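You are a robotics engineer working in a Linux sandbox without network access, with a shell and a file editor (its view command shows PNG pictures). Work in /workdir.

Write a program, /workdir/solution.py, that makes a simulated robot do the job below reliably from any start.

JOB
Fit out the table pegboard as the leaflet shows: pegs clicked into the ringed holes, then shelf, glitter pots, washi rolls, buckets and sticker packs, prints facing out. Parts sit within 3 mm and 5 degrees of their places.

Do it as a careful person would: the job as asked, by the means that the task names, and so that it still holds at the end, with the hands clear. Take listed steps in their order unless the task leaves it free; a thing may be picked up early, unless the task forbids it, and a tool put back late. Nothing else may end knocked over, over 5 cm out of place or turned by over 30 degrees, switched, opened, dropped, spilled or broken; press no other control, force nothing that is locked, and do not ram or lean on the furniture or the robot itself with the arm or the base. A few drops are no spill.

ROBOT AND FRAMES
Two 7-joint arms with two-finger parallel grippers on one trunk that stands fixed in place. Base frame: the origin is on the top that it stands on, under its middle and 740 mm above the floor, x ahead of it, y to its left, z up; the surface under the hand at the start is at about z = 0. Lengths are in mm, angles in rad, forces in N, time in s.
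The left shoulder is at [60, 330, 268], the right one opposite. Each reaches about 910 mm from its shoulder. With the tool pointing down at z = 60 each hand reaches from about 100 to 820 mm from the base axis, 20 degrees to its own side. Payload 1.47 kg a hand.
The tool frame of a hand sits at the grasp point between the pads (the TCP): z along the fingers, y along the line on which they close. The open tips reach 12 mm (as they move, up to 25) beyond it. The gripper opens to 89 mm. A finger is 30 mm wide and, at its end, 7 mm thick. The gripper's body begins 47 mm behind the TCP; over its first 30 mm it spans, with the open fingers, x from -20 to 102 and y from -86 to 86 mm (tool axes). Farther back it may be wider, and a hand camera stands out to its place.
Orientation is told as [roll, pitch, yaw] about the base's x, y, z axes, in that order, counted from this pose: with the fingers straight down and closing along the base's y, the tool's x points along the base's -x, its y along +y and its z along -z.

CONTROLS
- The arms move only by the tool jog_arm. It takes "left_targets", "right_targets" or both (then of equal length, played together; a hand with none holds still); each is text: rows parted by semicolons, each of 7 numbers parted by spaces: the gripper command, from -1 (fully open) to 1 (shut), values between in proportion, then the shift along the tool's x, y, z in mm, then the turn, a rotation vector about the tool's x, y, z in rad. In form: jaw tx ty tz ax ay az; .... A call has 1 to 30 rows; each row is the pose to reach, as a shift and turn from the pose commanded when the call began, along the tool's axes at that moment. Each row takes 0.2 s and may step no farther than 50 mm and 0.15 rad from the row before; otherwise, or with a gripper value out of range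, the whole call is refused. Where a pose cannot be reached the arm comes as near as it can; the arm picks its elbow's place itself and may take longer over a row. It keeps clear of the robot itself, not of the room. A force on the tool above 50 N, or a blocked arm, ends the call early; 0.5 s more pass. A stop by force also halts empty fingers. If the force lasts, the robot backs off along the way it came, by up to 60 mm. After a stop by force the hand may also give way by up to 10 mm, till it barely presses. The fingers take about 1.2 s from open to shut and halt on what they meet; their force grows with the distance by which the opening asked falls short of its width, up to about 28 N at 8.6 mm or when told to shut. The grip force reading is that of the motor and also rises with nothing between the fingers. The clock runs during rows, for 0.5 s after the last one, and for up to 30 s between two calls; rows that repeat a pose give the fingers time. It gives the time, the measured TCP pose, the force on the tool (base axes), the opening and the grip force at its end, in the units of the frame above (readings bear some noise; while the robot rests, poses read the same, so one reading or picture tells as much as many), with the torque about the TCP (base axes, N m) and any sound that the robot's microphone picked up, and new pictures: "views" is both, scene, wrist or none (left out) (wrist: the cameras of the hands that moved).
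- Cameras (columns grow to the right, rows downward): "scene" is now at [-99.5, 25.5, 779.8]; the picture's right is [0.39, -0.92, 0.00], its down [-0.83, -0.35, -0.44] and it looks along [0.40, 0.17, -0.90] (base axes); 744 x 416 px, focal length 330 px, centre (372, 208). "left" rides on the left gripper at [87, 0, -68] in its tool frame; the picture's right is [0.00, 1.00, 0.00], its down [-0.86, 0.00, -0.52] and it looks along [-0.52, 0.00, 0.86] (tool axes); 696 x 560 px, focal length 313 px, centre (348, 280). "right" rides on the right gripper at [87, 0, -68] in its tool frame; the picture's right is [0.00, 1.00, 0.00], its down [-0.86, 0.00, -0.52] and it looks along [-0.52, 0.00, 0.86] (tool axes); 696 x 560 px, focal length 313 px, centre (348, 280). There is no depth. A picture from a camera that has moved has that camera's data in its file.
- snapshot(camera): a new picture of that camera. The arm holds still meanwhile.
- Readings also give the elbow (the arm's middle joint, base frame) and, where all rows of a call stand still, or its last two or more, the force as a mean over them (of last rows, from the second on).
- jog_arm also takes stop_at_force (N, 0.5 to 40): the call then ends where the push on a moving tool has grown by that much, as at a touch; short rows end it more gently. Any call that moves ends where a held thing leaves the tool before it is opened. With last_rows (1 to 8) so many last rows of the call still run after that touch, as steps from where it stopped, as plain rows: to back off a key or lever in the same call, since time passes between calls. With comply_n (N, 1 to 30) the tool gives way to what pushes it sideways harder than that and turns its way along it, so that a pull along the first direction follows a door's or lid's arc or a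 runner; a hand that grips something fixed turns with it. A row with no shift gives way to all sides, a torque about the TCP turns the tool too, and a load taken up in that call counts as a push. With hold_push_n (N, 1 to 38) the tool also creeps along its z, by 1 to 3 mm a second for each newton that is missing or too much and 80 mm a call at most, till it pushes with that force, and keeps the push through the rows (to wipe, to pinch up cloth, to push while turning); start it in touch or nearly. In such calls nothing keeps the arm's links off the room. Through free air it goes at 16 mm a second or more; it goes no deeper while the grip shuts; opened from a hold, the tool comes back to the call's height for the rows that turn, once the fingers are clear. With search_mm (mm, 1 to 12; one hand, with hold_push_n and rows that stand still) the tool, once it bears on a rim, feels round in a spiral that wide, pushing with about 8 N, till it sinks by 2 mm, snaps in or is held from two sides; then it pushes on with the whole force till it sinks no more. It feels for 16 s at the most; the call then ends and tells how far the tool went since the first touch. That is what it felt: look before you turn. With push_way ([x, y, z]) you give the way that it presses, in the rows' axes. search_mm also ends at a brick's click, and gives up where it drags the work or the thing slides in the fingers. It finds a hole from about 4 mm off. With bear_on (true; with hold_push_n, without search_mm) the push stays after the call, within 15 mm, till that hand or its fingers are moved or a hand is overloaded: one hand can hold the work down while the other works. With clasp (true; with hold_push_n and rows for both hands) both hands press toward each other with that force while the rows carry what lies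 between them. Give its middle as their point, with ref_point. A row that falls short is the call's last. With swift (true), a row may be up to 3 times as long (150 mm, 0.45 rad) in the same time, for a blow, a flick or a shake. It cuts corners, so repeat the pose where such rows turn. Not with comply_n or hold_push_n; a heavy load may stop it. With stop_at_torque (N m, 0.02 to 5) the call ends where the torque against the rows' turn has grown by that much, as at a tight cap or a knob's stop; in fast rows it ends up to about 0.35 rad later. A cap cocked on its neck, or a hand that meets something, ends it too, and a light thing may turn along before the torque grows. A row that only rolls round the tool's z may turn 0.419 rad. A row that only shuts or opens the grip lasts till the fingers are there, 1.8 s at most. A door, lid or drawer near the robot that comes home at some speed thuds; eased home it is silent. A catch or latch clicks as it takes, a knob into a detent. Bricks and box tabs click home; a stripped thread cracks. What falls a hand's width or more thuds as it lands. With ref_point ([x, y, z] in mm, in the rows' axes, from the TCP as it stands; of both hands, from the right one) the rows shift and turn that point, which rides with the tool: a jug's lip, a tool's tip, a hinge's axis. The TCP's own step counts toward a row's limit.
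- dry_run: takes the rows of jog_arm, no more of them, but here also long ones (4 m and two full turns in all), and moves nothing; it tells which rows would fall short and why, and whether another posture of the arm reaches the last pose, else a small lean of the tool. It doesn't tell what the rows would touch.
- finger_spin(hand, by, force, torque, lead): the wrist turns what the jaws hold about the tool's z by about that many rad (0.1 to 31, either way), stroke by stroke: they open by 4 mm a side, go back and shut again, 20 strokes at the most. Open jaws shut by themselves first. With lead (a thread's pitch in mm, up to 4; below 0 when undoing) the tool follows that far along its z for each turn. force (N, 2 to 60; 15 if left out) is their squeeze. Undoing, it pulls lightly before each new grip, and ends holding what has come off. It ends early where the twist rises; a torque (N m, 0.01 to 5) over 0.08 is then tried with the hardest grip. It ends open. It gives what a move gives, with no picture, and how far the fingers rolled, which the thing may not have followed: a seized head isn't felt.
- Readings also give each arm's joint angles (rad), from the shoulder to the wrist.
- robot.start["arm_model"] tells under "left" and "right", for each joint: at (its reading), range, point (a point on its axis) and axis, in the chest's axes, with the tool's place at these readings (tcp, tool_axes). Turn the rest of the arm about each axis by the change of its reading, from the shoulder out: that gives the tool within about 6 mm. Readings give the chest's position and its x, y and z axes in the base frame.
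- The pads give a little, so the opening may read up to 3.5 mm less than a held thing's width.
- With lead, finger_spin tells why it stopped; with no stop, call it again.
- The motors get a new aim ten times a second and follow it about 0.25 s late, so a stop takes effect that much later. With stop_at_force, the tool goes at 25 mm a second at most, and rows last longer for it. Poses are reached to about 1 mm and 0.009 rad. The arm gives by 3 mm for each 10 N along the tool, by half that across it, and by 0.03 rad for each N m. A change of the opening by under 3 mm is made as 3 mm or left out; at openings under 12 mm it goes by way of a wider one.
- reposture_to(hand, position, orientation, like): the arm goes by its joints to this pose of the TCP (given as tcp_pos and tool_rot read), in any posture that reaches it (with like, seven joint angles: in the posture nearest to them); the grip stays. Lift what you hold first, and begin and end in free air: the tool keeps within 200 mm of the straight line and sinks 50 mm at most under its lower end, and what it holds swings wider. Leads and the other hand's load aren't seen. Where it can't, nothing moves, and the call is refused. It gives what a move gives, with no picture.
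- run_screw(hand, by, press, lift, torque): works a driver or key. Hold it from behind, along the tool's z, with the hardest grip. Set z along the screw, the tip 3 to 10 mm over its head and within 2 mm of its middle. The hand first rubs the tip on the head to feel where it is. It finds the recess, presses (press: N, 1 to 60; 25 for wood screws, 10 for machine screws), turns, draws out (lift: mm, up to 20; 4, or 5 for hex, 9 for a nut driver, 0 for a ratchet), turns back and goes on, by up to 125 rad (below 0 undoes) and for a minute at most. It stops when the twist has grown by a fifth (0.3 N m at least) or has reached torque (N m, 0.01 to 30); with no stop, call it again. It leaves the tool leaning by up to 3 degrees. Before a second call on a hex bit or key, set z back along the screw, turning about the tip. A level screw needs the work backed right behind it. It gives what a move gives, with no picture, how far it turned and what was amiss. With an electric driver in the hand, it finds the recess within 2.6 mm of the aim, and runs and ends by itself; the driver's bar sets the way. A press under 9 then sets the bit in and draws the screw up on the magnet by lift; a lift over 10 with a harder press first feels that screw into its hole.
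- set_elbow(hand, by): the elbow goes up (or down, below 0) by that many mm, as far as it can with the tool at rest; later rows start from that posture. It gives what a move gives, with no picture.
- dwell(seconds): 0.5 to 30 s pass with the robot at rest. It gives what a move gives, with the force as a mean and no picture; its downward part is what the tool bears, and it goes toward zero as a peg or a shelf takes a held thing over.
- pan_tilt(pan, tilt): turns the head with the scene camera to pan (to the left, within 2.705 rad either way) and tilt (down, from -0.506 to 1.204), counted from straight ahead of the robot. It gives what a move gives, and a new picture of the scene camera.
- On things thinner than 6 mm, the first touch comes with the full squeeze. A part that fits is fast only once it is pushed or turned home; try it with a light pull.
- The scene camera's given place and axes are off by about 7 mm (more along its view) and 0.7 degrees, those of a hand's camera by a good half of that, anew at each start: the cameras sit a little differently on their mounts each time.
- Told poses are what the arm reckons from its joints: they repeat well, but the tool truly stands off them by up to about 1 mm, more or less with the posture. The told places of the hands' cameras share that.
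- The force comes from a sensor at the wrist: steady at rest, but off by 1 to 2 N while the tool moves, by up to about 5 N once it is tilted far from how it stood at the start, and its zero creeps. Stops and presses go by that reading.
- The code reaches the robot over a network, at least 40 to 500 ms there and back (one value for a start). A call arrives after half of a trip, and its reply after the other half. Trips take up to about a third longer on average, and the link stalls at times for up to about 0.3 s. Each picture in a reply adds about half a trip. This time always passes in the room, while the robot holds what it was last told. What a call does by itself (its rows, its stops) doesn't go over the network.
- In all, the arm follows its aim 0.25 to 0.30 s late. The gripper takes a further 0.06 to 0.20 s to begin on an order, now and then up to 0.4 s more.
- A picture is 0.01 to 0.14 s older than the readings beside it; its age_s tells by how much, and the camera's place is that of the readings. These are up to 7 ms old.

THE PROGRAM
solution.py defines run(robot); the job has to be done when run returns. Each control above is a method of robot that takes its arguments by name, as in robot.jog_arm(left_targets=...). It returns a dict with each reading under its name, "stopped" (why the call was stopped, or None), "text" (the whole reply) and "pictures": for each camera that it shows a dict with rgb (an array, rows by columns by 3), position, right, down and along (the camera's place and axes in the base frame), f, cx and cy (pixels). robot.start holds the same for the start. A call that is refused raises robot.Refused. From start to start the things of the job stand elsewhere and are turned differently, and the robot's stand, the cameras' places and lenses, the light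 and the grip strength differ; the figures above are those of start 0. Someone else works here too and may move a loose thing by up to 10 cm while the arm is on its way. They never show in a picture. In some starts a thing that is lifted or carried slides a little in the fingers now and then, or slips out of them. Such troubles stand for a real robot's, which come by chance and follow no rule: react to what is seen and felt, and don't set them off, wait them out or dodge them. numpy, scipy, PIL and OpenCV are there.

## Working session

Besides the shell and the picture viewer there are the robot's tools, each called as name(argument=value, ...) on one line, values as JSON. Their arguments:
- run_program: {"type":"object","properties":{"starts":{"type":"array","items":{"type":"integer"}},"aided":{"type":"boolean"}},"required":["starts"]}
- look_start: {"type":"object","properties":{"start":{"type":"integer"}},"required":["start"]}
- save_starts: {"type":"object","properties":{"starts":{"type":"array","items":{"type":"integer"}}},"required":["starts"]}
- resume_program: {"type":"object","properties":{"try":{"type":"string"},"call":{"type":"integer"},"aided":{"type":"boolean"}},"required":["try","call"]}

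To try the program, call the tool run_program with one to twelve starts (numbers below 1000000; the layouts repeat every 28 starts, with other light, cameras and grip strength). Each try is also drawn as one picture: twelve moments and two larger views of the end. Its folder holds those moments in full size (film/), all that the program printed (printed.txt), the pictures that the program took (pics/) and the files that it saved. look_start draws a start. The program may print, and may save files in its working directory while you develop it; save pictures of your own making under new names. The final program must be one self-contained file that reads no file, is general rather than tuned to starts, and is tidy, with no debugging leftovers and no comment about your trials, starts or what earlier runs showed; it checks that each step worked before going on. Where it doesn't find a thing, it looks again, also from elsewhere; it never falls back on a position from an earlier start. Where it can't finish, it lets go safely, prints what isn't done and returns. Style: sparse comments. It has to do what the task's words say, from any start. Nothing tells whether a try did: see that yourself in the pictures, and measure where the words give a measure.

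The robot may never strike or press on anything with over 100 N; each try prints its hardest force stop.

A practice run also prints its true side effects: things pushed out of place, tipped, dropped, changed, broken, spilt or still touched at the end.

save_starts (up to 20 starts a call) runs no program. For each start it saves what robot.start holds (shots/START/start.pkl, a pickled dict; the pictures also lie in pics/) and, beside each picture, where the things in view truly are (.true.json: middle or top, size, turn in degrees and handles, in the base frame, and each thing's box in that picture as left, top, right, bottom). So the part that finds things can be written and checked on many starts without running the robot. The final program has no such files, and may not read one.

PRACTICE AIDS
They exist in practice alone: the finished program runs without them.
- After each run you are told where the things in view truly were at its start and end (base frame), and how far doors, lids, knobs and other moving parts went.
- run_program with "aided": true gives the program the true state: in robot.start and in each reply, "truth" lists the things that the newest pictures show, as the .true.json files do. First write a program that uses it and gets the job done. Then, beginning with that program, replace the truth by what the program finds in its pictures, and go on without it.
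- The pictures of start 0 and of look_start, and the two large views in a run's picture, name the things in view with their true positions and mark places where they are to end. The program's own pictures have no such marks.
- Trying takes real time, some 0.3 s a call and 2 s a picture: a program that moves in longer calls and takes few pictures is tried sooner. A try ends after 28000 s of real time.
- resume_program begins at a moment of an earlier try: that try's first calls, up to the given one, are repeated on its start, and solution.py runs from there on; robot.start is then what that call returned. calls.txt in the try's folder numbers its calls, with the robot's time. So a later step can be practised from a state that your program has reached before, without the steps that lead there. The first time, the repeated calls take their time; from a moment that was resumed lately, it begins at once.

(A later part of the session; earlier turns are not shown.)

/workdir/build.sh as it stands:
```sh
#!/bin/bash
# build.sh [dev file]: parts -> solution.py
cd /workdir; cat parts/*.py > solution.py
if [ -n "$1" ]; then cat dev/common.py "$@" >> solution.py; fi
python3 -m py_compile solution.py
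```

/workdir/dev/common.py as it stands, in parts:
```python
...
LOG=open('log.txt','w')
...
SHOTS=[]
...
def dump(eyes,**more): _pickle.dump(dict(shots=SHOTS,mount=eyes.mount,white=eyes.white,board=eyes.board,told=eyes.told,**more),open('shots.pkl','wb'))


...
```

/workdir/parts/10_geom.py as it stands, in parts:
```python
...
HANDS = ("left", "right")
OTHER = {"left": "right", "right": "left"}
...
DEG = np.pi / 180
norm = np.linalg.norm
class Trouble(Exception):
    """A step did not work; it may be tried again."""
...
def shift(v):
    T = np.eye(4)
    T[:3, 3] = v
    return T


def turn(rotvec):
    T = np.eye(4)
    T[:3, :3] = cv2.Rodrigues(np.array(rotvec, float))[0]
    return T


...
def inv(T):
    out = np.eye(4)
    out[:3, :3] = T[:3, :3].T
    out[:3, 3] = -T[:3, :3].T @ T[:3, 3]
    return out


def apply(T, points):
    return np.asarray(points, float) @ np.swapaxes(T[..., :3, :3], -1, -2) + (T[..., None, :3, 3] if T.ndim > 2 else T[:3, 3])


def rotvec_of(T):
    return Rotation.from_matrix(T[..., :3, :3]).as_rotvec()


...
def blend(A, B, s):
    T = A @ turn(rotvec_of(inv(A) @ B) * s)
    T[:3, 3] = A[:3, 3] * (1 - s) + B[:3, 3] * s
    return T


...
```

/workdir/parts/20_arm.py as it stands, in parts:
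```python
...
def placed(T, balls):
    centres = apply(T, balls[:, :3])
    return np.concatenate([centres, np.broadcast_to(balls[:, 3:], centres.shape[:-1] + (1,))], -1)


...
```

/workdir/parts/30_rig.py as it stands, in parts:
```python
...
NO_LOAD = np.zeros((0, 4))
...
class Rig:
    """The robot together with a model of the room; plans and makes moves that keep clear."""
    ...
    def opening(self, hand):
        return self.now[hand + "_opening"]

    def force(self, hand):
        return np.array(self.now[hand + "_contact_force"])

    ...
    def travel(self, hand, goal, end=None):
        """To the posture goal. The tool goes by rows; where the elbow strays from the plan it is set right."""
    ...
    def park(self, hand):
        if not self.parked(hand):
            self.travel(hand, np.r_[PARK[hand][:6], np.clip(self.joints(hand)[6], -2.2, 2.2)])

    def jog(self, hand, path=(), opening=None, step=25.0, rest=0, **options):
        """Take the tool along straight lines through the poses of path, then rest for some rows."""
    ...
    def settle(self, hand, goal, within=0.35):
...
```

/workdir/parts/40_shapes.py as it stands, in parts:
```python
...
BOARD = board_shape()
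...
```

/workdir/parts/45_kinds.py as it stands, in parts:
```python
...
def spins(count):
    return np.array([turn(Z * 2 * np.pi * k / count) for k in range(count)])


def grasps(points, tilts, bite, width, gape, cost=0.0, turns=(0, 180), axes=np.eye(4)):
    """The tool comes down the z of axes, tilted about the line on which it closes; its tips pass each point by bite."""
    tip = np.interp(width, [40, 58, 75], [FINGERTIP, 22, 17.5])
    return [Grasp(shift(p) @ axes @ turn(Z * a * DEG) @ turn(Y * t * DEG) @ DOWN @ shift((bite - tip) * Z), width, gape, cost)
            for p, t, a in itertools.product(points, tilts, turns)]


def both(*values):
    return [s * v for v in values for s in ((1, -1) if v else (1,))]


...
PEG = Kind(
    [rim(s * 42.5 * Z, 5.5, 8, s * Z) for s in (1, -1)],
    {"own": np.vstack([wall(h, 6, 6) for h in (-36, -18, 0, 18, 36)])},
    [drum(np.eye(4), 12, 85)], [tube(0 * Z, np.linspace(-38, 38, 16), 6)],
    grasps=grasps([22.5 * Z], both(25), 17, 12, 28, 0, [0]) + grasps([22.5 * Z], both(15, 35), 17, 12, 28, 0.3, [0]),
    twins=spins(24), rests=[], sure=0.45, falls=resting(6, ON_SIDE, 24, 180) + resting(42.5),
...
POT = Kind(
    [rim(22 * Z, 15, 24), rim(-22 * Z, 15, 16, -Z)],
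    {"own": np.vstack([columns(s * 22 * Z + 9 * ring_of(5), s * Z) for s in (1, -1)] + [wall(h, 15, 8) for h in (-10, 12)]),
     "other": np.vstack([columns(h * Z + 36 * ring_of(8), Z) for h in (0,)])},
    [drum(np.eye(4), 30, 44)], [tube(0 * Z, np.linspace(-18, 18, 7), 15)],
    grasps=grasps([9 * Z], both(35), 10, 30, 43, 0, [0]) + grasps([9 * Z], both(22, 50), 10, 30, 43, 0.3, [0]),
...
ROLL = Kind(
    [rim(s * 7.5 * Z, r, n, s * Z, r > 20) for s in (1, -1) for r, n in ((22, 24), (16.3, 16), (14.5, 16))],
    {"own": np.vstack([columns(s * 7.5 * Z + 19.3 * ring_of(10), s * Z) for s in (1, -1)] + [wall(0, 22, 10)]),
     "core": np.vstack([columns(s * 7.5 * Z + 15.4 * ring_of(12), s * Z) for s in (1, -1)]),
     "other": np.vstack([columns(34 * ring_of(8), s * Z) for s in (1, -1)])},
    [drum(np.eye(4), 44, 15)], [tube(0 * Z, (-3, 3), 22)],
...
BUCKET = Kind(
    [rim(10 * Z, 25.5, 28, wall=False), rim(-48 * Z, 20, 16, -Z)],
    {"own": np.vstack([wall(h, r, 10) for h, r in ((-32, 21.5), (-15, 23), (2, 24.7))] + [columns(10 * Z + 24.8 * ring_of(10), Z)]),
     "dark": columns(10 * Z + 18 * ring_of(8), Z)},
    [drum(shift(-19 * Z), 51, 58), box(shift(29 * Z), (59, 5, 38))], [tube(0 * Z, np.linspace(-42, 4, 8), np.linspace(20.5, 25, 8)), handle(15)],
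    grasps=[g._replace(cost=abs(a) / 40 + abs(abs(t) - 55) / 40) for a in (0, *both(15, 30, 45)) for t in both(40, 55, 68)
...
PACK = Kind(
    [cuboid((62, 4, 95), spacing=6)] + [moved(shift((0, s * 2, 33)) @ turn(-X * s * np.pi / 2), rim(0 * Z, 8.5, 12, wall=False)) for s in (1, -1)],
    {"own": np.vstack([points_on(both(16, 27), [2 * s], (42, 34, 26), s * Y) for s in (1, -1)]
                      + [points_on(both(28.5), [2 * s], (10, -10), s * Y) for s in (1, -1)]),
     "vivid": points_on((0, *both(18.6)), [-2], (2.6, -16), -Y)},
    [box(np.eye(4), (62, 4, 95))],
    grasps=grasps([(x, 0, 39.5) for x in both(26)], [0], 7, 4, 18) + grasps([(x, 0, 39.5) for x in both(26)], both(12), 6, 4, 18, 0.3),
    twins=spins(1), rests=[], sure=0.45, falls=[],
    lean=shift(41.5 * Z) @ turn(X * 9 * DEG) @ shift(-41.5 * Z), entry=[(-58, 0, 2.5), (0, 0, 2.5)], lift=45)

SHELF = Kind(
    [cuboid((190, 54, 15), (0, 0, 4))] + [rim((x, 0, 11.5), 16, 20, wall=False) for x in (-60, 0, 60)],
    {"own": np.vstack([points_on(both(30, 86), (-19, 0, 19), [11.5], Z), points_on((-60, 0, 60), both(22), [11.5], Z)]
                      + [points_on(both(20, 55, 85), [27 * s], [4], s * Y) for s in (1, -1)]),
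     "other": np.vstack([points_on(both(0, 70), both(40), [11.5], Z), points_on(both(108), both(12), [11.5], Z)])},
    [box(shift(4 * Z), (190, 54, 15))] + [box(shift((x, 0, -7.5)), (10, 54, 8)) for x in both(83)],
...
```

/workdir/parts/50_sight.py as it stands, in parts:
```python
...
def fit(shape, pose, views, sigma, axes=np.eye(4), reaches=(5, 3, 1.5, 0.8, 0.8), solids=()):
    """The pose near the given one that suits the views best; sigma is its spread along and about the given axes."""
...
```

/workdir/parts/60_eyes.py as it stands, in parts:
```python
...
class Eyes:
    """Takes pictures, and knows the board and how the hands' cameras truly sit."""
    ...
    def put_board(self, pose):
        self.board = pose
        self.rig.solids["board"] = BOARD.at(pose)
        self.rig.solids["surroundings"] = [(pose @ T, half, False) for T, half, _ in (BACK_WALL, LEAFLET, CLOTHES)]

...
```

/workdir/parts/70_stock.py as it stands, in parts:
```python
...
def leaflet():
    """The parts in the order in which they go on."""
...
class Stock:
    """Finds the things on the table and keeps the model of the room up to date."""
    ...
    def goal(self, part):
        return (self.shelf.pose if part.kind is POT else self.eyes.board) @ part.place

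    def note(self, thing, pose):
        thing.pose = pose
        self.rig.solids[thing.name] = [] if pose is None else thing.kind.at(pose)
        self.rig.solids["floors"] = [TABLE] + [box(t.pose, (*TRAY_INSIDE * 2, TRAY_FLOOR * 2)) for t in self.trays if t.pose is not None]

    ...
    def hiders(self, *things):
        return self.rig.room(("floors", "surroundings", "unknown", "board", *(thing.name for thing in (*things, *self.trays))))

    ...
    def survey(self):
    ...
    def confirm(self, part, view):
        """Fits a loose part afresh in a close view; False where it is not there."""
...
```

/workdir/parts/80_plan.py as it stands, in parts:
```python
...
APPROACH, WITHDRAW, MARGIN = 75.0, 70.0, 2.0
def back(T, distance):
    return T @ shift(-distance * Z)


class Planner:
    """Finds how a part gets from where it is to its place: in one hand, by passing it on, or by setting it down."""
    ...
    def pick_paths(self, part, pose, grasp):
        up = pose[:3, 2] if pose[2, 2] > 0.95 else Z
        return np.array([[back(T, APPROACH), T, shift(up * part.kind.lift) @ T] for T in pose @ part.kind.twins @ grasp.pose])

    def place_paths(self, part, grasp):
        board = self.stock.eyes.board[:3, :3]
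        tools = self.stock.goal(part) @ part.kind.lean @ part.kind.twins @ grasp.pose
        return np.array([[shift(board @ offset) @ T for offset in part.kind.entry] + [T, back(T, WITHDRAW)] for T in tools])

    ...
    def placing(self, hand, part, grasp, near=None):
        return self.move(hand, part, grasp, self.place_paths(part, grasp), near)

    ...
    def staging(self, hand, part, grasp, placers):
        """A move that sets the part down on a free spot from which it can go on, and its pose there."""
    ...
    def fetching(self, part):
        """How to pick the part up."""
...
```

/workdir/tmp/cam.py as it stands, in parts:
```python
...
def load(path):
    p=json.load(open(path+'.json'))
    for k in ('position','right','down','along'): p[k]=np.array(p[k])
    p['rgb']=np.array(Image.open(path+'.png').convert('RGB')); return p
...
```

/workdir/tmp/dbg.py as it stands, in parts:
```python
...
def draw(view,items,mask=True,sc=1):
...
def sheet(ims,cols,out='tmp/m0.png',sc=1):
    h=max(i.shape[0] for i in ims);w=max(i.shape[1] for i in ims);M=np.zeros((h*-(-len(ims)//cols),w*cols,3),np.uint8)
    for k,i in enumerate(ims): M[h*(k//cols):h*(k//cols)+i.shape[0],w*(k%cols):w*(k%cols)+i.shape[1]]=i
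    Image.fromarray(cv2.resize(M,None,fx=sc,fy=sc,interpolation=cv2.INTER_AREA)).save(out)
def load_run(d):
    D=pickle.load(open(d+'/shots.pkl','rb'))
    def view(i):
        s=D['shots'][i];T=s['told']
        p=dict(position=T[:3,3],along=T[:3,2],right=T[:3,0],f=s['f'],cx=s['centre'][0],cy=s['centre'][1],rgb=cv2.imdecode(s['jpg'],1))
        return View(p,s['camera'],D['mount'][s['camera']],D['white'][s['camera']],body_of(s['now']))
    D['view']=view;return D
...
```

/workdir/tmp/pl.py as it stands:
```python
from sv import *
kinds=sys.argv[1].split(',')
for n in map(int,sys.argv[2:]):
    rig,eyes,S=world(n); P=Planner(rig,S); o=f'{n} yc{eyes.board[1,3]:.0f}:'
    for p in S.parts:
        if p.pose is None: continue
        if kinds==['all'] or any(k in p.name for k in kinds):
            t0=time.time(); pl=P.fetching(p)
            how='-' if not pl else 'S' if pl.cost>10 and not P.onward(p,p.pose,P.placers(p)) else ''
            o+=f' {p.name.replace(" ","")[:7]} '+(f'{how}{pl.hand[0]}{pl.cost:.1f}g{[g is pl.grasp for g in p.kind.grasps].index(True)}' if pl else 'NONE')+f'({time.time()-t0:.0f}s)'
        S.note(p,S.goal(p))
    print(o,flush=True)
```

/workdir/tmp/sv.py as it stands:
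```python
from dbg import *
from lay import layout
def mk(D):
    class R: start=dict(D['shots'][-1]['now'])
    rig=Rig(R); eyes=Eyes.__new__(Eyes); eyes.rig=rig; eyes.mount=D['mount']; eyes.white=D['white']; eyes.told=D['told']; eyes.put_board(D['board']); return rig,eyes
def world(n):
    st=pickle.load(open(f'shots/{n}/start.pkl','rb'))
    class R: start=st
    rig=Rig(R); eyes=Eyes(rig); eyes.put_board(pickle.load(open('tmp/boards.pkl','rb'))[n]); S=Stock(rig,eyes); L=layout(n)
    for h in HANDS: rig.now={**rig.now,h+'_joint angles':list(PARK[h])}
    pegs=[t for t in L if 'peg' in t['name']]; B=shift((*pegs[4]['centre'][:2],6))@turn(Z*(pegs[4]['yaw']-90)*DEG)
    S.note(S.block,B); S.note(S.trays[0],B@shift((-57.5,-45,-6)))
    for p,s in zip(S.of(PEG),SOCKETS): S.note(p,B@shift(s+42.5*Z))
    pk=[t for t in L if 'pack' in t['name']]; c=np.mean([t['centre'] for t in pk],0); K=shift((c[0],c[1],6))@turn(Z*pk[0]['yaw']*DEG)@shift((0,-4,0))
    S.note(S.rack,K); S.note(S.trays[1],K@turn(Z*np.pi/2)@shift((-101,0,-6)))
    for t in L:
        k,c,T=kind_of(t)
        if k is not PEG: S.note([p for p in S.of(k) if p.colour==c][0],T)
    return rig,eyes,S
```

View /workdir/tmp/m0.png

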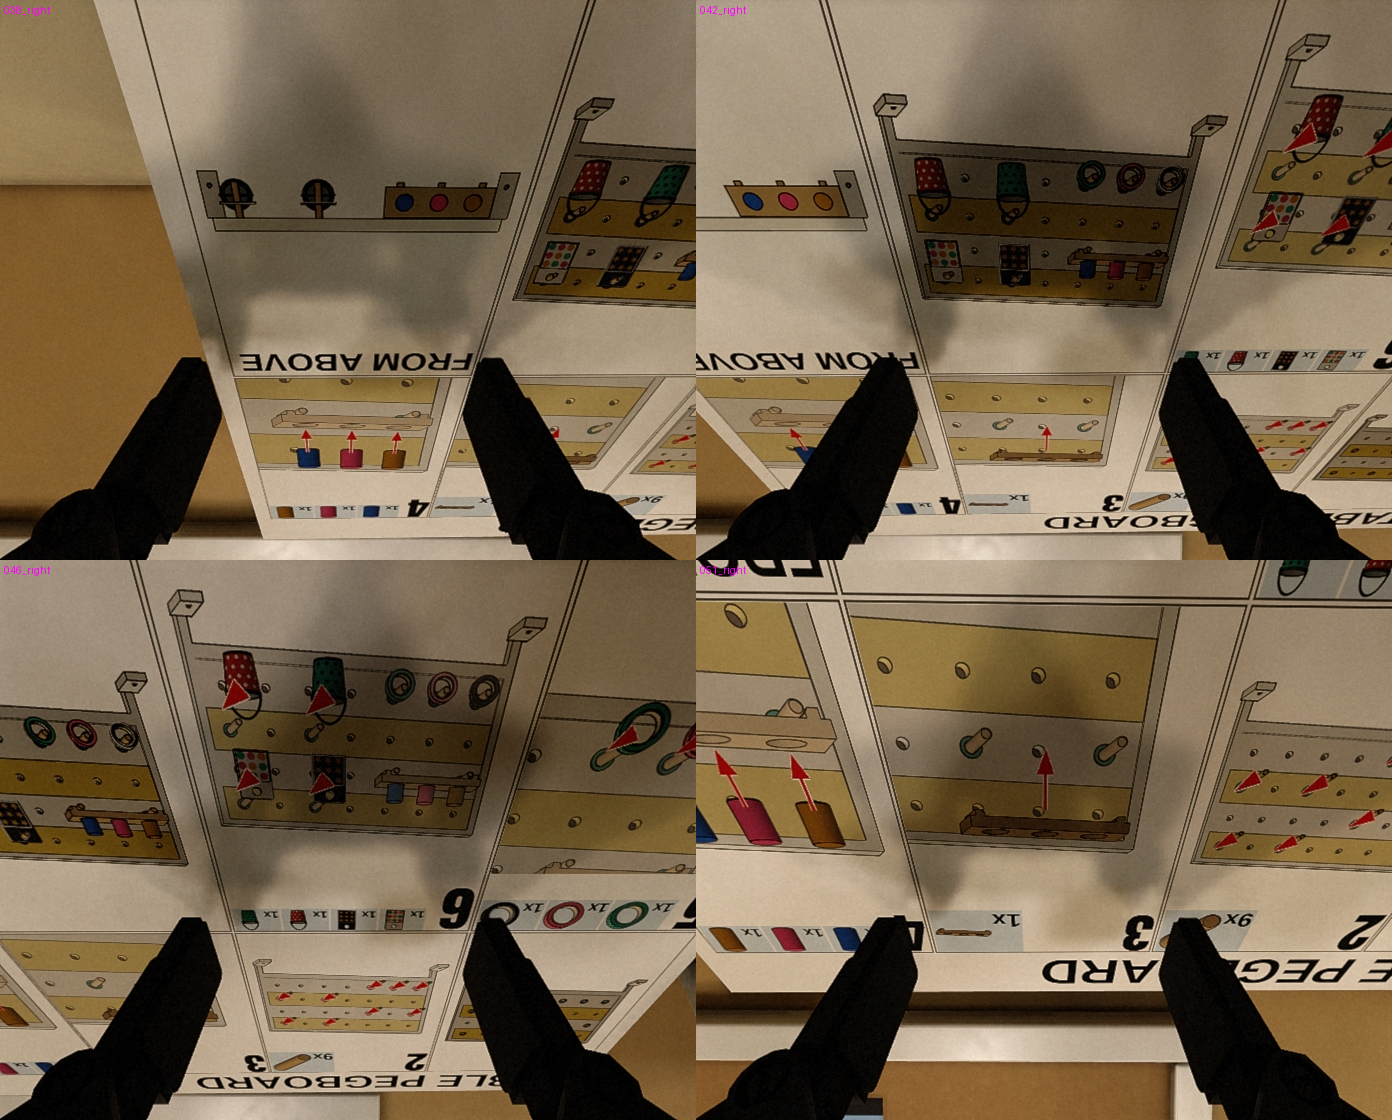

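```bash
cd /workdir && python3 - <<'E'
import re
p='parts/45_kinds.py'; s=open(p).read()
old=s[s.index("    grasps=grasps([(x, 0, 39.5) for x in both(26)], [0], 7, 4, 18)"):s.index("    twins=spins(1)")]
new='''    grasps=[g for tilts, bite, cost in (([0], 7, 0), (both(12), 5, 0.3), (both(22), 3, 0.8))
            for g in grasps([(x, 0, 39.5) for x in both(27)], tilts, bite, 4, 16, cost)],
'''
s=s.replace(old,new).replace("turn(X * 9 * DEG)","turn(X * 12.5 * DEG)")
open(p,'w').write(s)
E
cat > parts/90_job.py <<'E'



# ---------------------------------------------------------------- the job

Hold = namedtuple("Hold", "hand part grasp")
SLIDING = np.array([2.5, 0.3, 2.5, 0.01, 0.08, 0.01])
NEARBY = np.array([1.0, 1.0, 1.0, 0.002, 0.002, 0.002])
TOUCH, SQUEEZE, CLICK = 7.0, 12.0, 30.0


class Job:
    def __init__(self, robot):
        self.rig = Rig(robot)
        self.eyes = Eyes(self.rig)
        self.stock = Stock(self.rig, self.eyes)
        self.planner = Planner(self.rig, self.stock)
        self.hold = None

    def keep(self, hand, part, grasp):
        self.hold = Hold(hand, part, grasp)
        self.rig.load[hand] = placed(inv(grasp.pose), part.kind.load)
        self.stock.note(part, None)

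    def held_pose(self):
        return self.rig.tool(self.hold.hand) @ inv(self.hold.grasp.pose)

    def grips(self, hand, grasp):
        return grasp.width - 4.5 < self.rig.opening(hand) < grasp.width + 3 and self.rig.opening(hand) > 0.8

    def shut(self, hand, grasp):
        self.rig.jog(hand, opening=grasp.width - SQUEEZE, rest=3)
        return self.grips(hand, grasp)

    def let_go(self):
        hand, part, grasp = self.hold
        self.stock.note(part, self.held_pose())
        self.rig.jog(hand, opening=grasp.gape, rest=3)
        self.hold, self.rig.load[hand] = None, NO_LOAD

    def feel(self, hand, path, force=TOUCH):
        stopped = self.rig.jog(hand, path, step=12, rest=1, stop_at_force=force)
        if not stopped:
            self.rig.settle(hand, path[-1])
        return stopped

    def pick(self, part, plan):
        rig, hand, grasp = self.rig, plan.hand, plan.grasp
        rig.park(OTHER[hand])
        rig.jog(hand, opening=grasp.gape)
        rig.travel(hand, plan.move.first, plan.move.path[0])
        if not self.stock.confirm(part, self.eyes.view(hand)):
            raise Trouble("it is not where it was")
        before, at, lifted = self.planner.pick_paths(part, part.pose, grasp)[plan.move.index]
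        if self.feel(hand, [back(at, 50), at]) or not self.shut(hand, grasp):
            rig.jog(hand, opening=grasp.gape, rest=2)
            rig.jog(hand, [before], step=15)
            raise Trouble("the fingers missed it")
        self.keep(hand, part, grasp)
        rig.jog(hand, [blend(at, lifted, 0.3)], step=4)
        rig.jog(hand, [lifted], step=15)

    def measure(self, views):
        """Finds how the part lies in the fingers."""
        hand, part, grasp = self.hold
        tool = self.rig.tool(hand)
        pose = fit(part.kind, self.held_pose(), views, SLIDING, tool, (3, 2, 1.2, 0.8, 0.8))
        self.keep(hand, part, grasp._replace(pose=inv(pose) @ tool))

    def sighted(self, view):
        """The shift that takes the board to where this view shows it."""
        board = self.eyes.board
        return fit(BOARD, board, [view], NEARBY, board, (2, 1.2, 0.8), self.stock.hiders()) @ inv(board)

    def place(self, move):
        rig, (hand, part, grasp) = self.rig, self.hold
        rig.park(OTHER[hand])
        rig.travel(hand, move.first, move.path[0])
        view = self.eyes.view(hand)
        self.measure([view])
        *entry, goal, clear = self.sighted(view) @ self.planner.place_paths(part, self.hold.grasp)[move.index]
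        if part.kind is PEG:
            self.seat(hand, goal)
        else:
            self.feel(hand, entry + [goal])
        self.let_go()
        rig.jog(hand, [back(rig.tool(hand), WITHDRAW)], step=12)
        self.check(part, self.eyes.view(hand))

    def seat(self, hand, goal):
        rig, inward = self.rig, self.eyes.board[:3, 0]
        self.feel(hand, [shift(-inward * 23) @ goal])
        rig.jog(hand, rest=3, hold_push_n=CLICK, search_mm=4, push_way=(inward @ goal[:3, :3]).tolist())

    def check(self, part, view):
        pose = fit(part.kind, part.pose, [view], (3, 2, 2, 0.05, 0.05, 0.05), self.eyes.board, solids=self.stock.hiders(part))
        self.stock.note(part, pose)
        part.done = True

    def hand_over(self, meeting):
        rig, (giver, part, grasp) = self.rig, self.hold
        taker = OTHER[giver]
        rig.park(taker)
        rig.travel(giver, meeting.give.first, meeting.give.path[0])
        rig.jog(taker, opening=meeting.grasp.gape)
        rig.travel(taker, meeting.take.first, meeting.take.path[0])
        self.measure([self.eyes.view(hand) for hand in HANDS])
        at = self.held_pose() @ meeting.grasp.pose
        if self.feel(taker, [back(at, 45), at]) or not self.shut(taker, meeting.grasp):
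            rig.jog(taker, opening=meeting.grasp.gape, rest=2)
            rig.jog(taker, [back(at, APPROACH)], step=15)
            raise Trouble("the other hand missed it")
        self.let_go()
        self.keep(taker, part, meeting.grasp)
        rig.jog(giver, [back(rig.tool(giver), WITHDRAW)], step=15)
        rig.park(giver)

    def set_down(self, move):
        rig, (hand, part, grasp) = self.rig, self.hold
        rig.travel(hand, move.first, move.path[0])
        self.feel(hand, [shift(-1.5 * Z) @ move.path[1]], 4)
        self.let_go()
        rig.jog(hand, [move.path[2]], step=15)

    def advance(self, part):
        """Takes the part one step nearer to its place."""
        planner = self.planner
        if self.hold is None:
            plan = planner.fetching(part)
            if not plan:
                raise Trouble("no way to pick it up")
            return self.pick(part, plan)
        hand, _, grasp = self.hold
        move = planner.placing(hand, part, grasp)
        if move:
            return self.place(move)
        placers = planner.placers(part)
        meeting = part.kind is SHELF and planner.meeting(hand, part, grasp, placers)
        if meeting:
            return self.hand_over(meeting)
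        move = planner.staging(hand, part, grasp, placers)
        if not move:
            raise Trouble("no way to take it on")
        return self.set_down(move)

    def fit_out(self, part):
        for _ in range(6):
            self.advance(part)
            if part.done:
                return


def run(robot):
    job = Job(robot)
    job.stock.survey()
    for part in job.stock.parts:
        job.fit_out(part)
E
cat > dev/j.py <<'E'
VERBOSE=False
import traceback as _tb, os as _os
def true_of(rig,part,near):
    key={PEG:'peg',POT:part.colour+' glitter',ROLL:part.colour+' dotted',BUCKET:part.colour+' mini',PACK:part.name.split()[0]+' sticker',SHELF:'shelf'}[part.kind]
    ts=[t for t in getattr(rig,'truths',[]) if key in t['name']]
    return min(ts,key=lambda t:norm(np.array(t['centre'])-near[:3,3])) if ts else None
def vs(rig,part,pose):
    t=true_of(rig,part,pose)
    return 'no truth' if not t else f"est-true {(pose[:3,3]-t['centre']).round(1)} yaw {t['yaw']} tilt {t['tilt']}"
def say(*a):
    print(*a); LOG.write('>>> '+' '.join(map(str,a))+'\n')
def state(job):
    s=job.stock
    return dict(calls=job.rig.calls,mount=job.eyes.mount,white=job.eyes.white,board=job.eyes.board,told=job.eyes.told,asked=dict(job.rig.asked),
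        things=[(t.pose,t.done) for t in s.trays+[s.block,s.rack]+s.parts])
STATES={}
def restore(job,st):
    s=job.stock; e=job.eyes; e.mount=st['mount']; e.white=st['white']; e.told=st['told']; e.put_board(st['board']); job.rig.asked=st['asked']
    for t,(p,d) in zip(s.trays+[s.block,s.rack]+s.parts,st['things']): s.note(t,p); t.done=d
def wrap_method(cls,name,after=None,before=None):
    f=getattr(cls,name)
    def g(self,*a,**k):
        b=before(self,*a,**k) if before else None
        r=f(self,*a,**k)
        if after: after(self,b,r,*a,**k)
        return r
    setattr(cls,name,g)
def six(T): return np.r_[T[:3,3],rotvec_of(T)/DEG].round(1)
def mark(**k): SHOTS[-1].setdefault('marks',[]).append(k)
wrap_method(Stock,'confirm',before=lambda s,p,v:p.pose,after=lambda s,b,r,p,v:(say(f'  confirm {p.name} v{v.n} {r} L{p.likely:.2f} moved',(p.pose[:3,3]-b[:3,3]).round(1),vs(s.rig,p,p.pose)),mark(what='confirm',name=p.name,pose=p.pose)))
wrap_method(Job,'measure',before=lambda j,v:(j.hold.grasp.pose,j.held_pose()),after=lambda j,b,r,v:(say(f'  measure v{v[0].n} slide',six(inv(j.hold.grasp.pose)@b[0]),'w',j.rig.opening(j.hold.hand),vs(j.rig,j.hold.part,j.held_pose())),mark(what='measure',name=j.hold.part.name,pose=j.held_pose(),prior=b[1])))
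wrap_method(Job,'sighted',after=lambda j,b,r,v:say('  sighted',(apply(r,j.stock.goal(j.hold.part)[:3,3])-j.stock.goal(j.hold.part)[:3,3]).round(1)))
wrap_method(Job,'check',before=lambda j,p,v:p.pose,after=lambda j,b,r,p,v:(say(f'  check v{v.n} released-goal',(b[:3,3]-j.stock.goal(p)[:3,3]).round(1),'est-goal',(p.pose[:3,3]-j.stock.goal(p)[:3,3]).round(1),vs(j.rig,p,p.pose)),mark(what='check',name=p.name,pose=p.pose,prior=b)))
wrap_method(Job,'feel',after=lambda j,b,r,h,path,*a:r and say('  feel stopped',r,(j.rig.tool(h)[:3,3]-path[-1][:3,3]).round(1),j.rig.force(h)))
wrap_method(Job,'seat',after=lambda j,b,r,h,g:say('  seat',(j.rig.tool(h)[:3,3]-g[:3,3]).round(1),j.rig.force(h),j.rig.now['stopped'],[l for l in j.rig.now['text'].split('\n') if not l.startswith(('time','left_','right_','chest','head','truth')) and l.strip()]))
wrap_method(Job,'pick',before=lambda j,p,pl:say(f"{p.name} t{j.rig.now['time']:.0f} #{j.rig.calls} {pl.hand} cost {pl.cost:.1f}"))
def run(robot):
    job=Job(robot)
    try:
        job.stock.survey()
        say('survey',job.rig.now['time'],job.eyes.board[:3,3],[t.name for t in job.stock.parts if t.pose is None])
        for part in job.stock.parts:
            STATES[part.name]=state(job)
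            if STOP and STOP in part.name: break
            job.fit_out(part)
    except Exception: say(_tb.format_exc()[-900:])
    finally: dump(job.eyes,states=STATES)
STOP='peg 3'
E
./build.sh dev/j.py && (timeout 500 python3 tmp/pl.py pack 0 1 2 3 4 5 6 7 8 9 10 11 12 13)
```

```text
0 yc130: starpac r3.3g1(0s) dotpack r3.9g4(0s)
1 yc130: starpac r3.3g1(0s) dotpack r3.9g4(0s)
2 yc-70: starpac r3.2g0(0s) dotpack r3.9g4(0s)
3 yc130: starpac l3.7g2(0s) dotpack r6.1g4(0s)
4 yc-170: starpac r2.6g2(0s) dotpack r3.5g4(0s)
5 yc130: starpac r3.3g1(0s) dotpack r3.9g4(0s)
6 yc-70: starpac r3.3g0(0s) dotpack r3.8g4(0s)
7 yc-120: starpac r2.6g0(0s) dotpack r3.4g4(0s)
8 yc230: starpac l3.1g2(0s) dotpack l4.0g4(0s)
9 yc330: starpac l2.9g2(0s) dotpack l3.6g4(0s)
10 yc230: starpac l3.1g2(0s) dotpack l4.0g4(0s)
11 yc230: starpac l3.1g2(0s) dotpack l4.0g4(0s)
12 yc130: starpac r3.3g1(0s) dotpack r3.9g4(0s)
13 yc230: starpac l3.1g2(0s) dotpack l3.2g2(0s)
```

run_program(starts=[0], aided=true)

```text
start 0: the program ran to its end; ended at 274 s after 117 calls; force stops 0; side effects: none; picture: runs/018_start0/film.png
truly, at the start (base frame, mm): pot shelf middle [266.0, 529.0, 15.0], turned -96.0 degrees; gold glitter pot middle [403.0, 341.0, 28.0], turned -8.0 degrees; pink glitter pot middle [329.0, 371.0, 28.0], turned 72.0 degrees; blue glitter pot middle [390.0, 299.0, 28.0], turned -10.0 degrees; black dotted washi roll middle [64.0, -211.0, 8.0], turned 40.0 degrees; pink dotted washi roll middle [248.0, -98.0, 14.0], turned 157.0 degrees; teal dotted washi roll middle [140.0, -7.0, 8.0], turned 154.0 degrees; teal mini bucket middle [349.0, -174.0, 54.0], turned 39.0 degrees; red mini bucket middle [370.0, -44.0, 54.0], turned 90.0 degrees; star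 sticker pack middle [445.0, -195.0, 53.0], turned -90.0 degrees; dot sticker pack middle [445.0, -85.0, 53.0], turned -90.0 degrees; beech peg middle [377.0, 497.0, 49.0], turned 82.0 degrees; beech peg middle [371.0, 452.0, 49.0], turned 82.0 degrees; beech peg middle [365.0, 408.0, 49.0], turned 82.0 degrees; beech peg middle [421.0, 491.0, 49.0], turned 82.0 degrees; beech peg middle [416.0, 446.0, 49.0], turned 82.0 degrees
truly, at the end (base frame, mm): pot shelf middle [266.0, 529.0, 15.0], turned -96.0 degrees; gold glitter pot middle [403.0, 341.0, 28.0], turned -8.0 degrees; pink glitter pot middle [329.0, 371.0, 28.0], turned 72.0 degrees; blue glitter pot middle [390.0, 299.0, 28.0], turned -10.0 degrees; black dotted washi roll middle [64.0, -211.0, 8.0], turned 40.0 degrees; pink dotted washi roll middle [248.0, -98.0, 14.0], turned 157.0 degrees; teal dotted washi roll middle [140.0, -7.0, 8.0], turned 154.0 degrees; teal mini bucket middle [349.0, -174.0, 54.0], turned 39.0 degrees; red mini bucket middle [370.0, -44.0, 54.0], turned 90.0 degrees; star sticker pack middle [445.0, -195.0, 53.0], turned -90.0 degrees; dot sticker pack middle [445.0, -85.0, 53.0], turned -90.0 degrees; beech peg middle [377.0, 497.0, 49.0], turned 82.0 degrees; beech peg middle [371.0, 452.0, 49.0], turned 82.0 degrees; beech peg middle [365.0, 408.0, 49.0], turned 82.0 degrees; beech peg middle [421.0, 491.0, 49.0], turned 82.0 degrees; beech peg middle [415.0, 446.0, 49.0], turned 82.0 degrees
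survey 131.0 [576.47 129.    99.47] []
peg 1 t131 #63 left cost 5.2
  confirm peg 1 v11 True L0.51 moved [-0.4 -1.  -0. ] est-true [ 37.9 -52.   -0.5] yaw 82.0 tilt 0
  measure v12 slide [ 0.6 -0.1  0.8  0.1 -3.4 -0.1] w 11.9 est-true [ 104.8 -106.2   49.9] yaw 82.0 tilt 0
  sighted [ 0.3 -0.6  0.3]
  seat [20.9  2.7  0. ] [-4.4 -0.6  0.3] stopped in row 3 (left hand): it sank and bears again, or is held from two sides; the commanded pose is now the measured one ["left joints allow a turn about the tool's z of: [6.109, -1.396]", 'the left tool went since the first touch: [42.9, 2.6, 0.8]', 'heard: snap', 'stopped in row 3 (left hand): it sank and bears again, or is held from two sides; the commanded pose is now the measured one']
  check v13 released-goal [21.   3.1  0.1] est-goal [21.1  3.5  0.6] est-true [ 159.5 -103.5   50.8] yaw 82.0 tilt 0
peg 2 t223 #91 left cost 3.1
  confirm peg 2 v14 True L0.53 moved [-0.3  0.   0. ] est-true [44.5 -7.1 -0.5] yaw 82.0 tilt 0
  measure v15 slide [ 0.7 -0.1  0.5  0.2 -1.5 -0.1] w 11.9 est-true [ 105.  -176.9   50.7] yaw 82.0 tilt 0
  sighted [-0.8  0.5 -0.4]
  seat [22.3  0.5  0.8] [-2.9 -0.3  1.4] stopped in row 3 (left hand): it sank and bears again, or is held from two sides; the commanded pose is now the measured one ["left joints allow a turn about the tool's z of: [4.363, -1.745]", 'the left tool went since the first touch: [36.0, -0.9, 0.2]', 'heard: snap', 'stopped in row 3 (left hand): it sank and bears again, or is held from two sides; the commanded pose is now the measured one']
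  check v16 released-goal [21.   3.5  0.6] est-goal [24.2  2.9  1. ] est-true [ 162.8 -174.2   51.3] yaw 82.0 tilt 0
```

```bash
cd /workdir && cat > tmp/show.py <<'E'
from dbg import *
# show.py run cols scale views...
D=load_run(sys.argv[1]); K={t.name:t.kind for t in leaflet()}; ims=[]
for a in sys.argv[4:]:
    i=int(a.rstrip('n')); v=D['view'](i); items=[]
    if not a.endswith('n'):
        for m in D['shots'][i].get('marks',[]):
            if m.get('prior') is not None: items.append((K[m['name']],m['prior'],(0,255,255)))
            if m.get('pose') is not None: items.append((K[m['name']],m['pose']))
    im=draw(v,items,mask=not a.endswith('n')); cv2.putText(im,a,(5,20),0,.7,(255,0,255),2); ims.append(im)
sheet(ims,int(sys.argv[2]),sc=float(sys.argv[3]))
E
python3 tmp/show.py runs/018_start0 2 1 11 12 13 16; tail -32 runs/018_start0/log.txt | cut -c1-330; ls runs/018_start0 runs/018_start0/pics | tail -12
```

```text
>>> peg 2 t223 #91 left cost 3.1
#92 jog_arm {'left_targets': 1} t=224.9 [] l:[487.1, 299.0, 110.1] F[-0.8, 0.0, 0.9] w27.6 q[0.801, 0.255, -0.216, 2.69, -1.936, 1.304, 1.616]
#93 jog_arm {'left_targets': 20} t=229.7 [] l:[427.5, 356.5, 138.7] F[-0.2, 0.0, 0.7] w27.6 q[0.546, 0.052, -0.337, 2.293, -0.51, 1.216, -0.689]
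#94 reposture_to {'hand': 'left', 'position': [427.79125519844985, 356.8546785074781, 138.99139426161918], 'orientation': [-0.0021444004706688835, -0.6105170075680921, 1.96476118846576], 'like': [0.16123920324209767, 0.051401078572858305, 0.0514828852166061, 2.2893826464232045, -0.5278615918940961, 1.2280523700404231, -0.6743853
#95 dwell {'seconds': 0.5} t=232.4 [] 
#96 snapshot {'camera': 'left'} t=None ['taken'] 
>>>   confirm peg 2 v14 True L0.53 moved [-0.3  0.   0. ] est-true [44.5 -7.1 -0.5] yaw 82.0 tilt 0
#97 jog_arm {'left_targets': 9, 'stop_at_force': 7.0} t=236.7 [] l:[410.7, 397.0, 77.7] F[-0.3, -0.1, 0.8] w27.6 q[0.164, 0.119, -0.066, 2.417, -0.627, 1.019, -0.632]
#98 jog_arm {'left_targets': 2} t=237.8 [] l:[412.5, 396.1, 78.0] F[-0.2, 0.0, 0.8] w27.6 q[0.166, 0.122, -0.065, 2.412, -0.625, 1.021, -0.632]
#99 jog_arm {'left_targets': 2} t=239.0 [] l:[410.4, 396.9, 76.8] F[-0.2, -0.1, 0.9] w27.6 q[0.162, 0.124, -0.066, 2.414, -0.621, 1.021, -0.641]
#100 jog_arm {'left_targets': 2} t=240.1 [] l:[411.5, 397.2, 77.7] F[-0.1, -0.1, 0.7] w27.6 q[0.168, 0.126, -0.065, 2.412, -0.632, 1.026, -0.627]
#101 jog_arm {'left_targets': 3} t=242.1 [] l:[411.4, 397.2, 77.6] F[-0.2, -0.1, 0.8] w11.9 q[0.168, 0.126, -0.065, 2.412, -0.632, 1.026, -0.627]
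#102 jog_arm {'left_targets': 8} t=244.4 [] l:[410.8, 396.5, 106.0] F[-0.4, 0.0, 0.7] w11.9 q[0.168, 0.049, -0.059, 2.405, -0.597, 1.091, -0.672]
#103 jog_arm {'left_targets': 5} t=246.2 [] l:[411.2, 396.2, 173.8] F[0.0, 0.2, 0.5] w11.9 q[0.175, -0.084, -0.047, 2.34, -0.548, 1.265, -0.784]
#104 jog_arm {'left_targets': 22} t=251.5 [] l:[448.0, 274.7, 121.7] F[-1.1, 0.0, 1.0] w11.9 q[0.572, 0.346, 0.232, 2.693, -1.747, 1.634, 1.449]
#105 reposture_to {'hand': 'left', 'position': [447.79422024202165, 274.16538254478303, 123.26626041073038], 'orientation': [-1.5704978542801173, 0.000993393507823015, 2.184509685158336], 'like': [0.3092177197792885, 0.36501243316028037, 0.4837795631202008, 2.699042102558575, -1.78245494241357, 1.7107462107967313, 1.424453739032
#106 jog_arm {'left_targets': 5} t=254.4 [] l:[490.3, 264.0, 99.5] F[-1.0, 0.1, 0.9] w11.9 q[0.332, 0.504, 0.384, 2.553, -1.88, 1.709, 1.407]
#107 dwell {'seconds': 0.5} t=255.6 [] 
#108 snapshot {'camera': 'left'} t=None ['taken'] 
>>>   measure v15 slide [ 0.7 -0.1  0.5  0.2 -1.5 -0.1] w 11.9 est-true [ 105.  -176.9   50.7] yaw 82.0 tilt 0
>>>   sighted [-0.8  0.5 -0.4]
#109 jog_arm {'left_targets': 2, 'stop_at_force': 7.0} t=257.4 [] l:[499.6, 264.8, 99.2] F[-1.0, 0.1, 0.9] w11.9 q[0.321, 0.503, 0.367, 2.55, -1.925, 1.691, 1.405]
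#110 jog_arm {'left_targets': 2} t=258.5 [] l:[500.7, 264.9, 99.2] F[-0.9, 0.1, 1.0] w11.9 q[0.319, 0.501, 0.363, 2.553, -1.937, 1.689, 1.407]
#111 jog_arm {'left_targets': 2} t=259.7 [] l:[499.7, 264.5, 97.9] F[-0.9, 0.0, 1.1] w11.9 q[0.323, 0.51, 0.365, 2.546, -1.923, 1.696, 1.4]
#112 jog_arm {'left_targets': 2} t=260.9 [] l:[500.3, 266.1, 99.1] F[-1.0, 0.0, 1.1] w11.9 q[0.319, 0.503, 0.365, 2.55, -1.927, 1.689, 1.407]
#113 jog_arm {'left_targets': 3, 'hold_push_n': 30.0, 'search_mm': 4, 'push_way': [0.5531350715681995, -0.0034985322604511623, 0.8330842411600805]} t=268.9 ['the left tool went since the first touch: [36.0, -0.9, 0.2]', 'heard: snap', 'stopped in row 3 (left hand): it sank and bears again, or is held from two sides; the commande
>>>   seat [22.3  0.5  0.8] [-2.9 -0.3  1.4] stopped in row 3 (left hand): it sank and bears again, or is held from two sides; the commanded pose is now the measured one ["left joints allow a turn about the tool's z of: [4.363, -1.745]", 'the left tool went since the first touch: [36.0, -0.9, 0.2]', 'heard: snap', 'stopped in ro
#114 jog_arm {'left_targets': 3} t=270.6 [] l:[545.2, 265.6, 99.6] F[-0.9, -0.2, 1.2] w27.6 q[0.304, 0.576, 0.325, 2.381, -1.922, 1.669, 1.318]
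#115 jog_arm {'left_targets': 6} t=272.5 [] l:[490.5, 221.9, 99.9] F[-1.0, 0.0, 1.1] w27.6 q[0.408, 0.578, 0.421, 2.416, -1.747, 1.766, 1.351]
#116 dwell {'seconds': 0.5} t=273.8 [] 
#117 snapshot {'camera': 'left'} t=None ['taken'] 
>>>   check v16 released-goal [21.   3.5  0.6] est-goal [24.2  2.9  1. ] est-true [ 162.8 -174.2   51.3] yaw 82.0 tilt 0
090_left.json
090_left.png
104_left.json
104_left.png
114_left.json
114_left.png
120_left.json
120_left.png
133_left.json
133_left.png
144_left.json
144_left.png
```

View /workdir/tmp/m0.png

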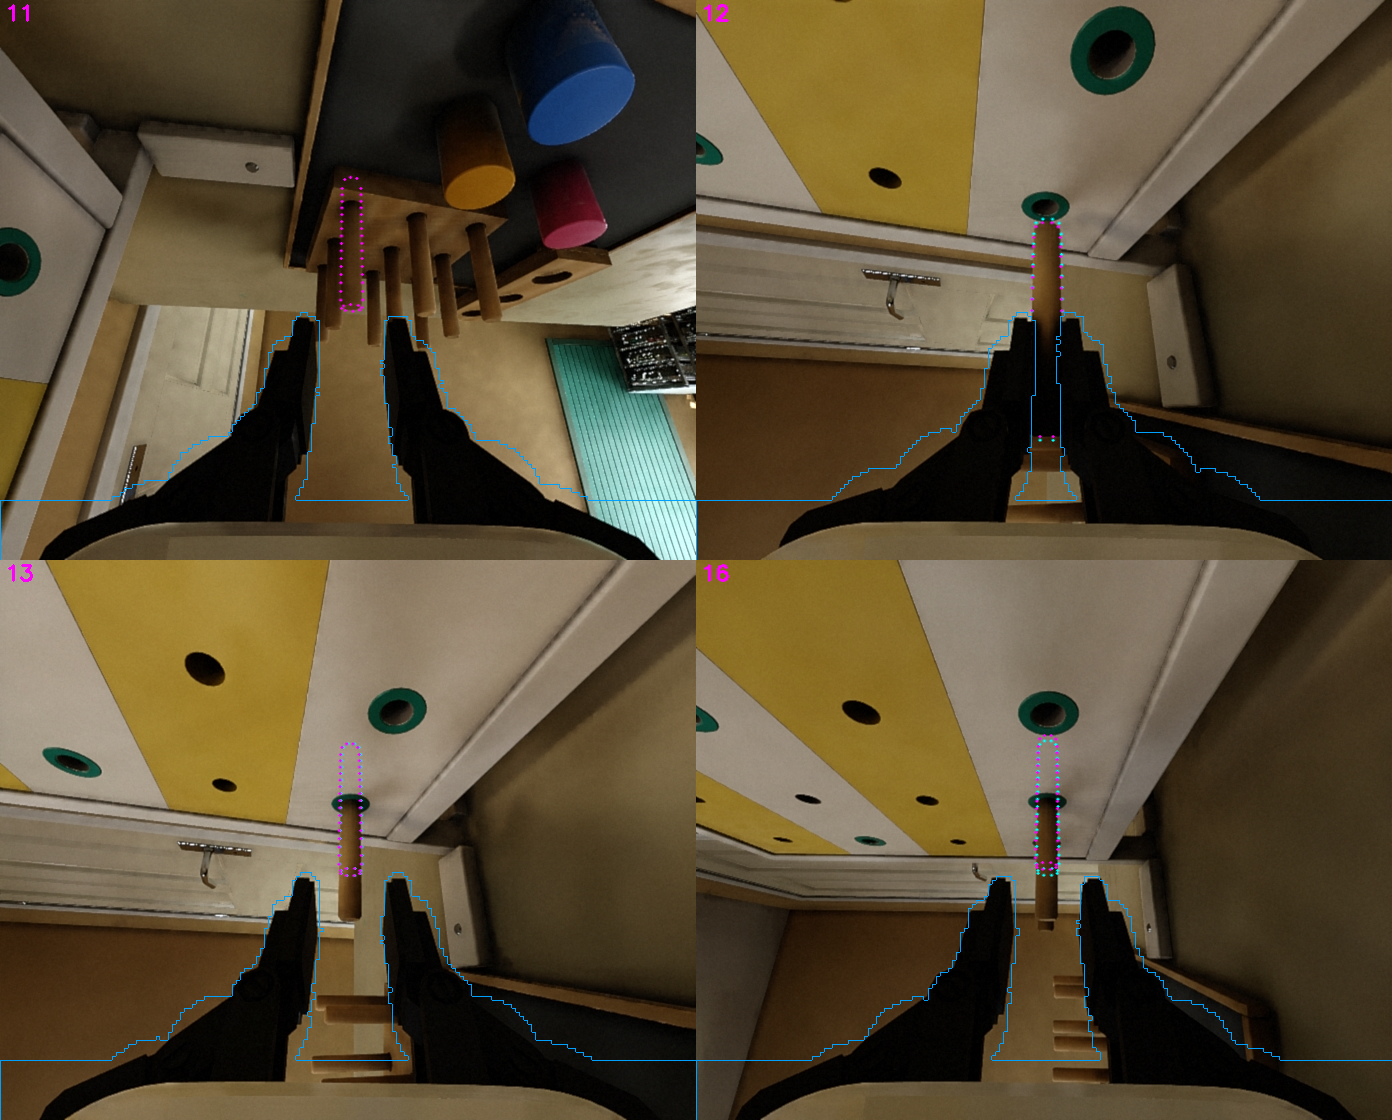

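```bash
cd /workdir && ls runs/018_start0; sed -n '60,70p' runs/018_start0/calls.txt | cut -c1-200; tail -3 runs/018_start0/calls.txt | cut -c1-200; python3 - <<'E'
import pickle
D=pickle.load(open('runs/018_start0/shots.pkl','rb'))
for i in (11,12,13,16): print(i,[(t['name'][:12],t['centre']) for t in D['shots'][i]['truth']])
E
ls runs/018_start0/pics | grep true | head
```

```text
calls.txt
film
film.png
log.txt
pics
printed.txt
shots.pkl
solution.py
60 128.5 s jog_arm
61 129.8 s reposture_to
62 131.0 s dwell
63 131.3 s snapshot
64 163.3 s jog_arm
65 166.1 s jog_arm
66 167.6 s reposture_to
67 169.5 s jog_arm
68 170.8 s reposture_to
69 172.0 s dwell
70 172.2 s snapshot
115 272.5 s jog_arm
116 273.8 s dwell
117 274.0 s snapshot
11 [('pot shelf', [266.0, 529.0, 15.0]), ('gold glitter', [403.0, 341.0, 28.0]), ('pink glitter', [329.0, 371.0, 28.0]), ('blue glitter', [390.0, 299.0, 28.0]), ('black dotted', [64.0, -211.0, 8.0]), ('pink dotted ', [248.0, -98.0, 14.0]), ('teal dotted ', [140.0, -7.0, 8.0]), ('teal mini bu', [349.0, -174.0, 54.0]), ('red mini buc', [370.0, -44.0, 54.0]), ('star sticker', [445.0, -195.0, 53.0]), ('dot sticker ', [445.0, -85.0, 53.0]), ('beech peg', [377.0, 497.0, 49.0]), ('beech peg', [371.0, 452.0, 49.0]), ('beech peg', [365.0, 408.0, 49.0]), ('beech peg', [421.0, 491.0, 49.0]), ('beech peg', [416.0, 446.0, 49.0])]
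12 [('pot shelf', [266.0, 529.0, 15.0]), ('gold glitter', [403.0, 341.0, 28.0]), ('pink glitter', [329.0, 371.0, 28.0]), ('blue glitter', [390.0, 299.0, 28.0]), ('black dotted', [64.0, -211.0, 8.0]), ('pink dotted ', [248.0, -98.0, 14.0]), ('teal dotted ', [140.0, -7.0, 8.0]), ('teal mini bu', [349.0, -174.0, 54.0]), ('red mini buc', [370.0, -44.0, 54.0]), ('star sticker', [445.0, -195.0, 53.0]), ('dot sticker ', [445.0, -85.0, 53.0]), ('beech peg', [377.0, 497.0, 49.0]), ('beech peg', [371.0, 452.0, 49.0]), ('beech peg', [365.0, 408.0, 49.0]), ('beech peg', [421.0, 491.0, 49.0]), ('beech peg', [415.0, 446.0, 49.0])]
13 [('pot shelf', [266.0, 529.0, 15.0]), ('gold glitter', [403.0, 341.0, 28.0]), ('pink glitter', [329.0, 371.0, 28.0]), ('blue glitter', [390.0, 299.0, 28.0]), ('black dotted', [64.0, -211.0, 8.0]), ('pink dotted ', [248.0, -98.0, 14.0]), ('teal dotted ', [140.0, -7.0, 8.0]), ('teal mini bu', [349.0, -174.0, 54.0]), ('red mini buc', [370.0, -44.0, 54.0]), ('star sticker', [445.0, -195.0, 53.0]), ('dot sticker ', [445.0, -85.0, 53.0]), ('beech peg', [377.0, 497.0, 49.0]), ('beech peg', [371.0, 452.0, 49.0]), ('beech peg', [365.0, 408.0, 49.0]), ('beech peg', [421.0, 491.0, 49.0]), ('beech peg', [415.0, 446.0, 49.0])]
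16 [('pot shelf', [266.0, 529.0, 15.0]), ('gold glitter', [403.0, 341.0, 28.0]), ('pink glitter', [329.0, 371.0, 28.0]), ('blue glitter', [390.0, 299.0, 28.0]), ('black dotted', [64.0, -211.0, 8.0]), ('pink dotted ', [248.0, -98.0, 14.0]), ('teal dotted ', [140.0, -7.0, 8.0]), ('teal mini bu', [349.0, -174.0, 54.0]), ('red mini buc', [370.0, -44.0, 54.0]), ('star sticker', [445.0, -195.0, 53.0]), ('dot sticker ', [445.0, -85.0, 53.0]), ('beech peg', [377.0, 497.0, 49.0]), ('beech peg', [371.0, 452.0, 49.0]), ('beech peg', [365.0, 408.0, 49.0]), ('beech peg', [421.0, 491.0, 49.0]), ('beech peg', [415.0, 446.0, 49.0])]
```

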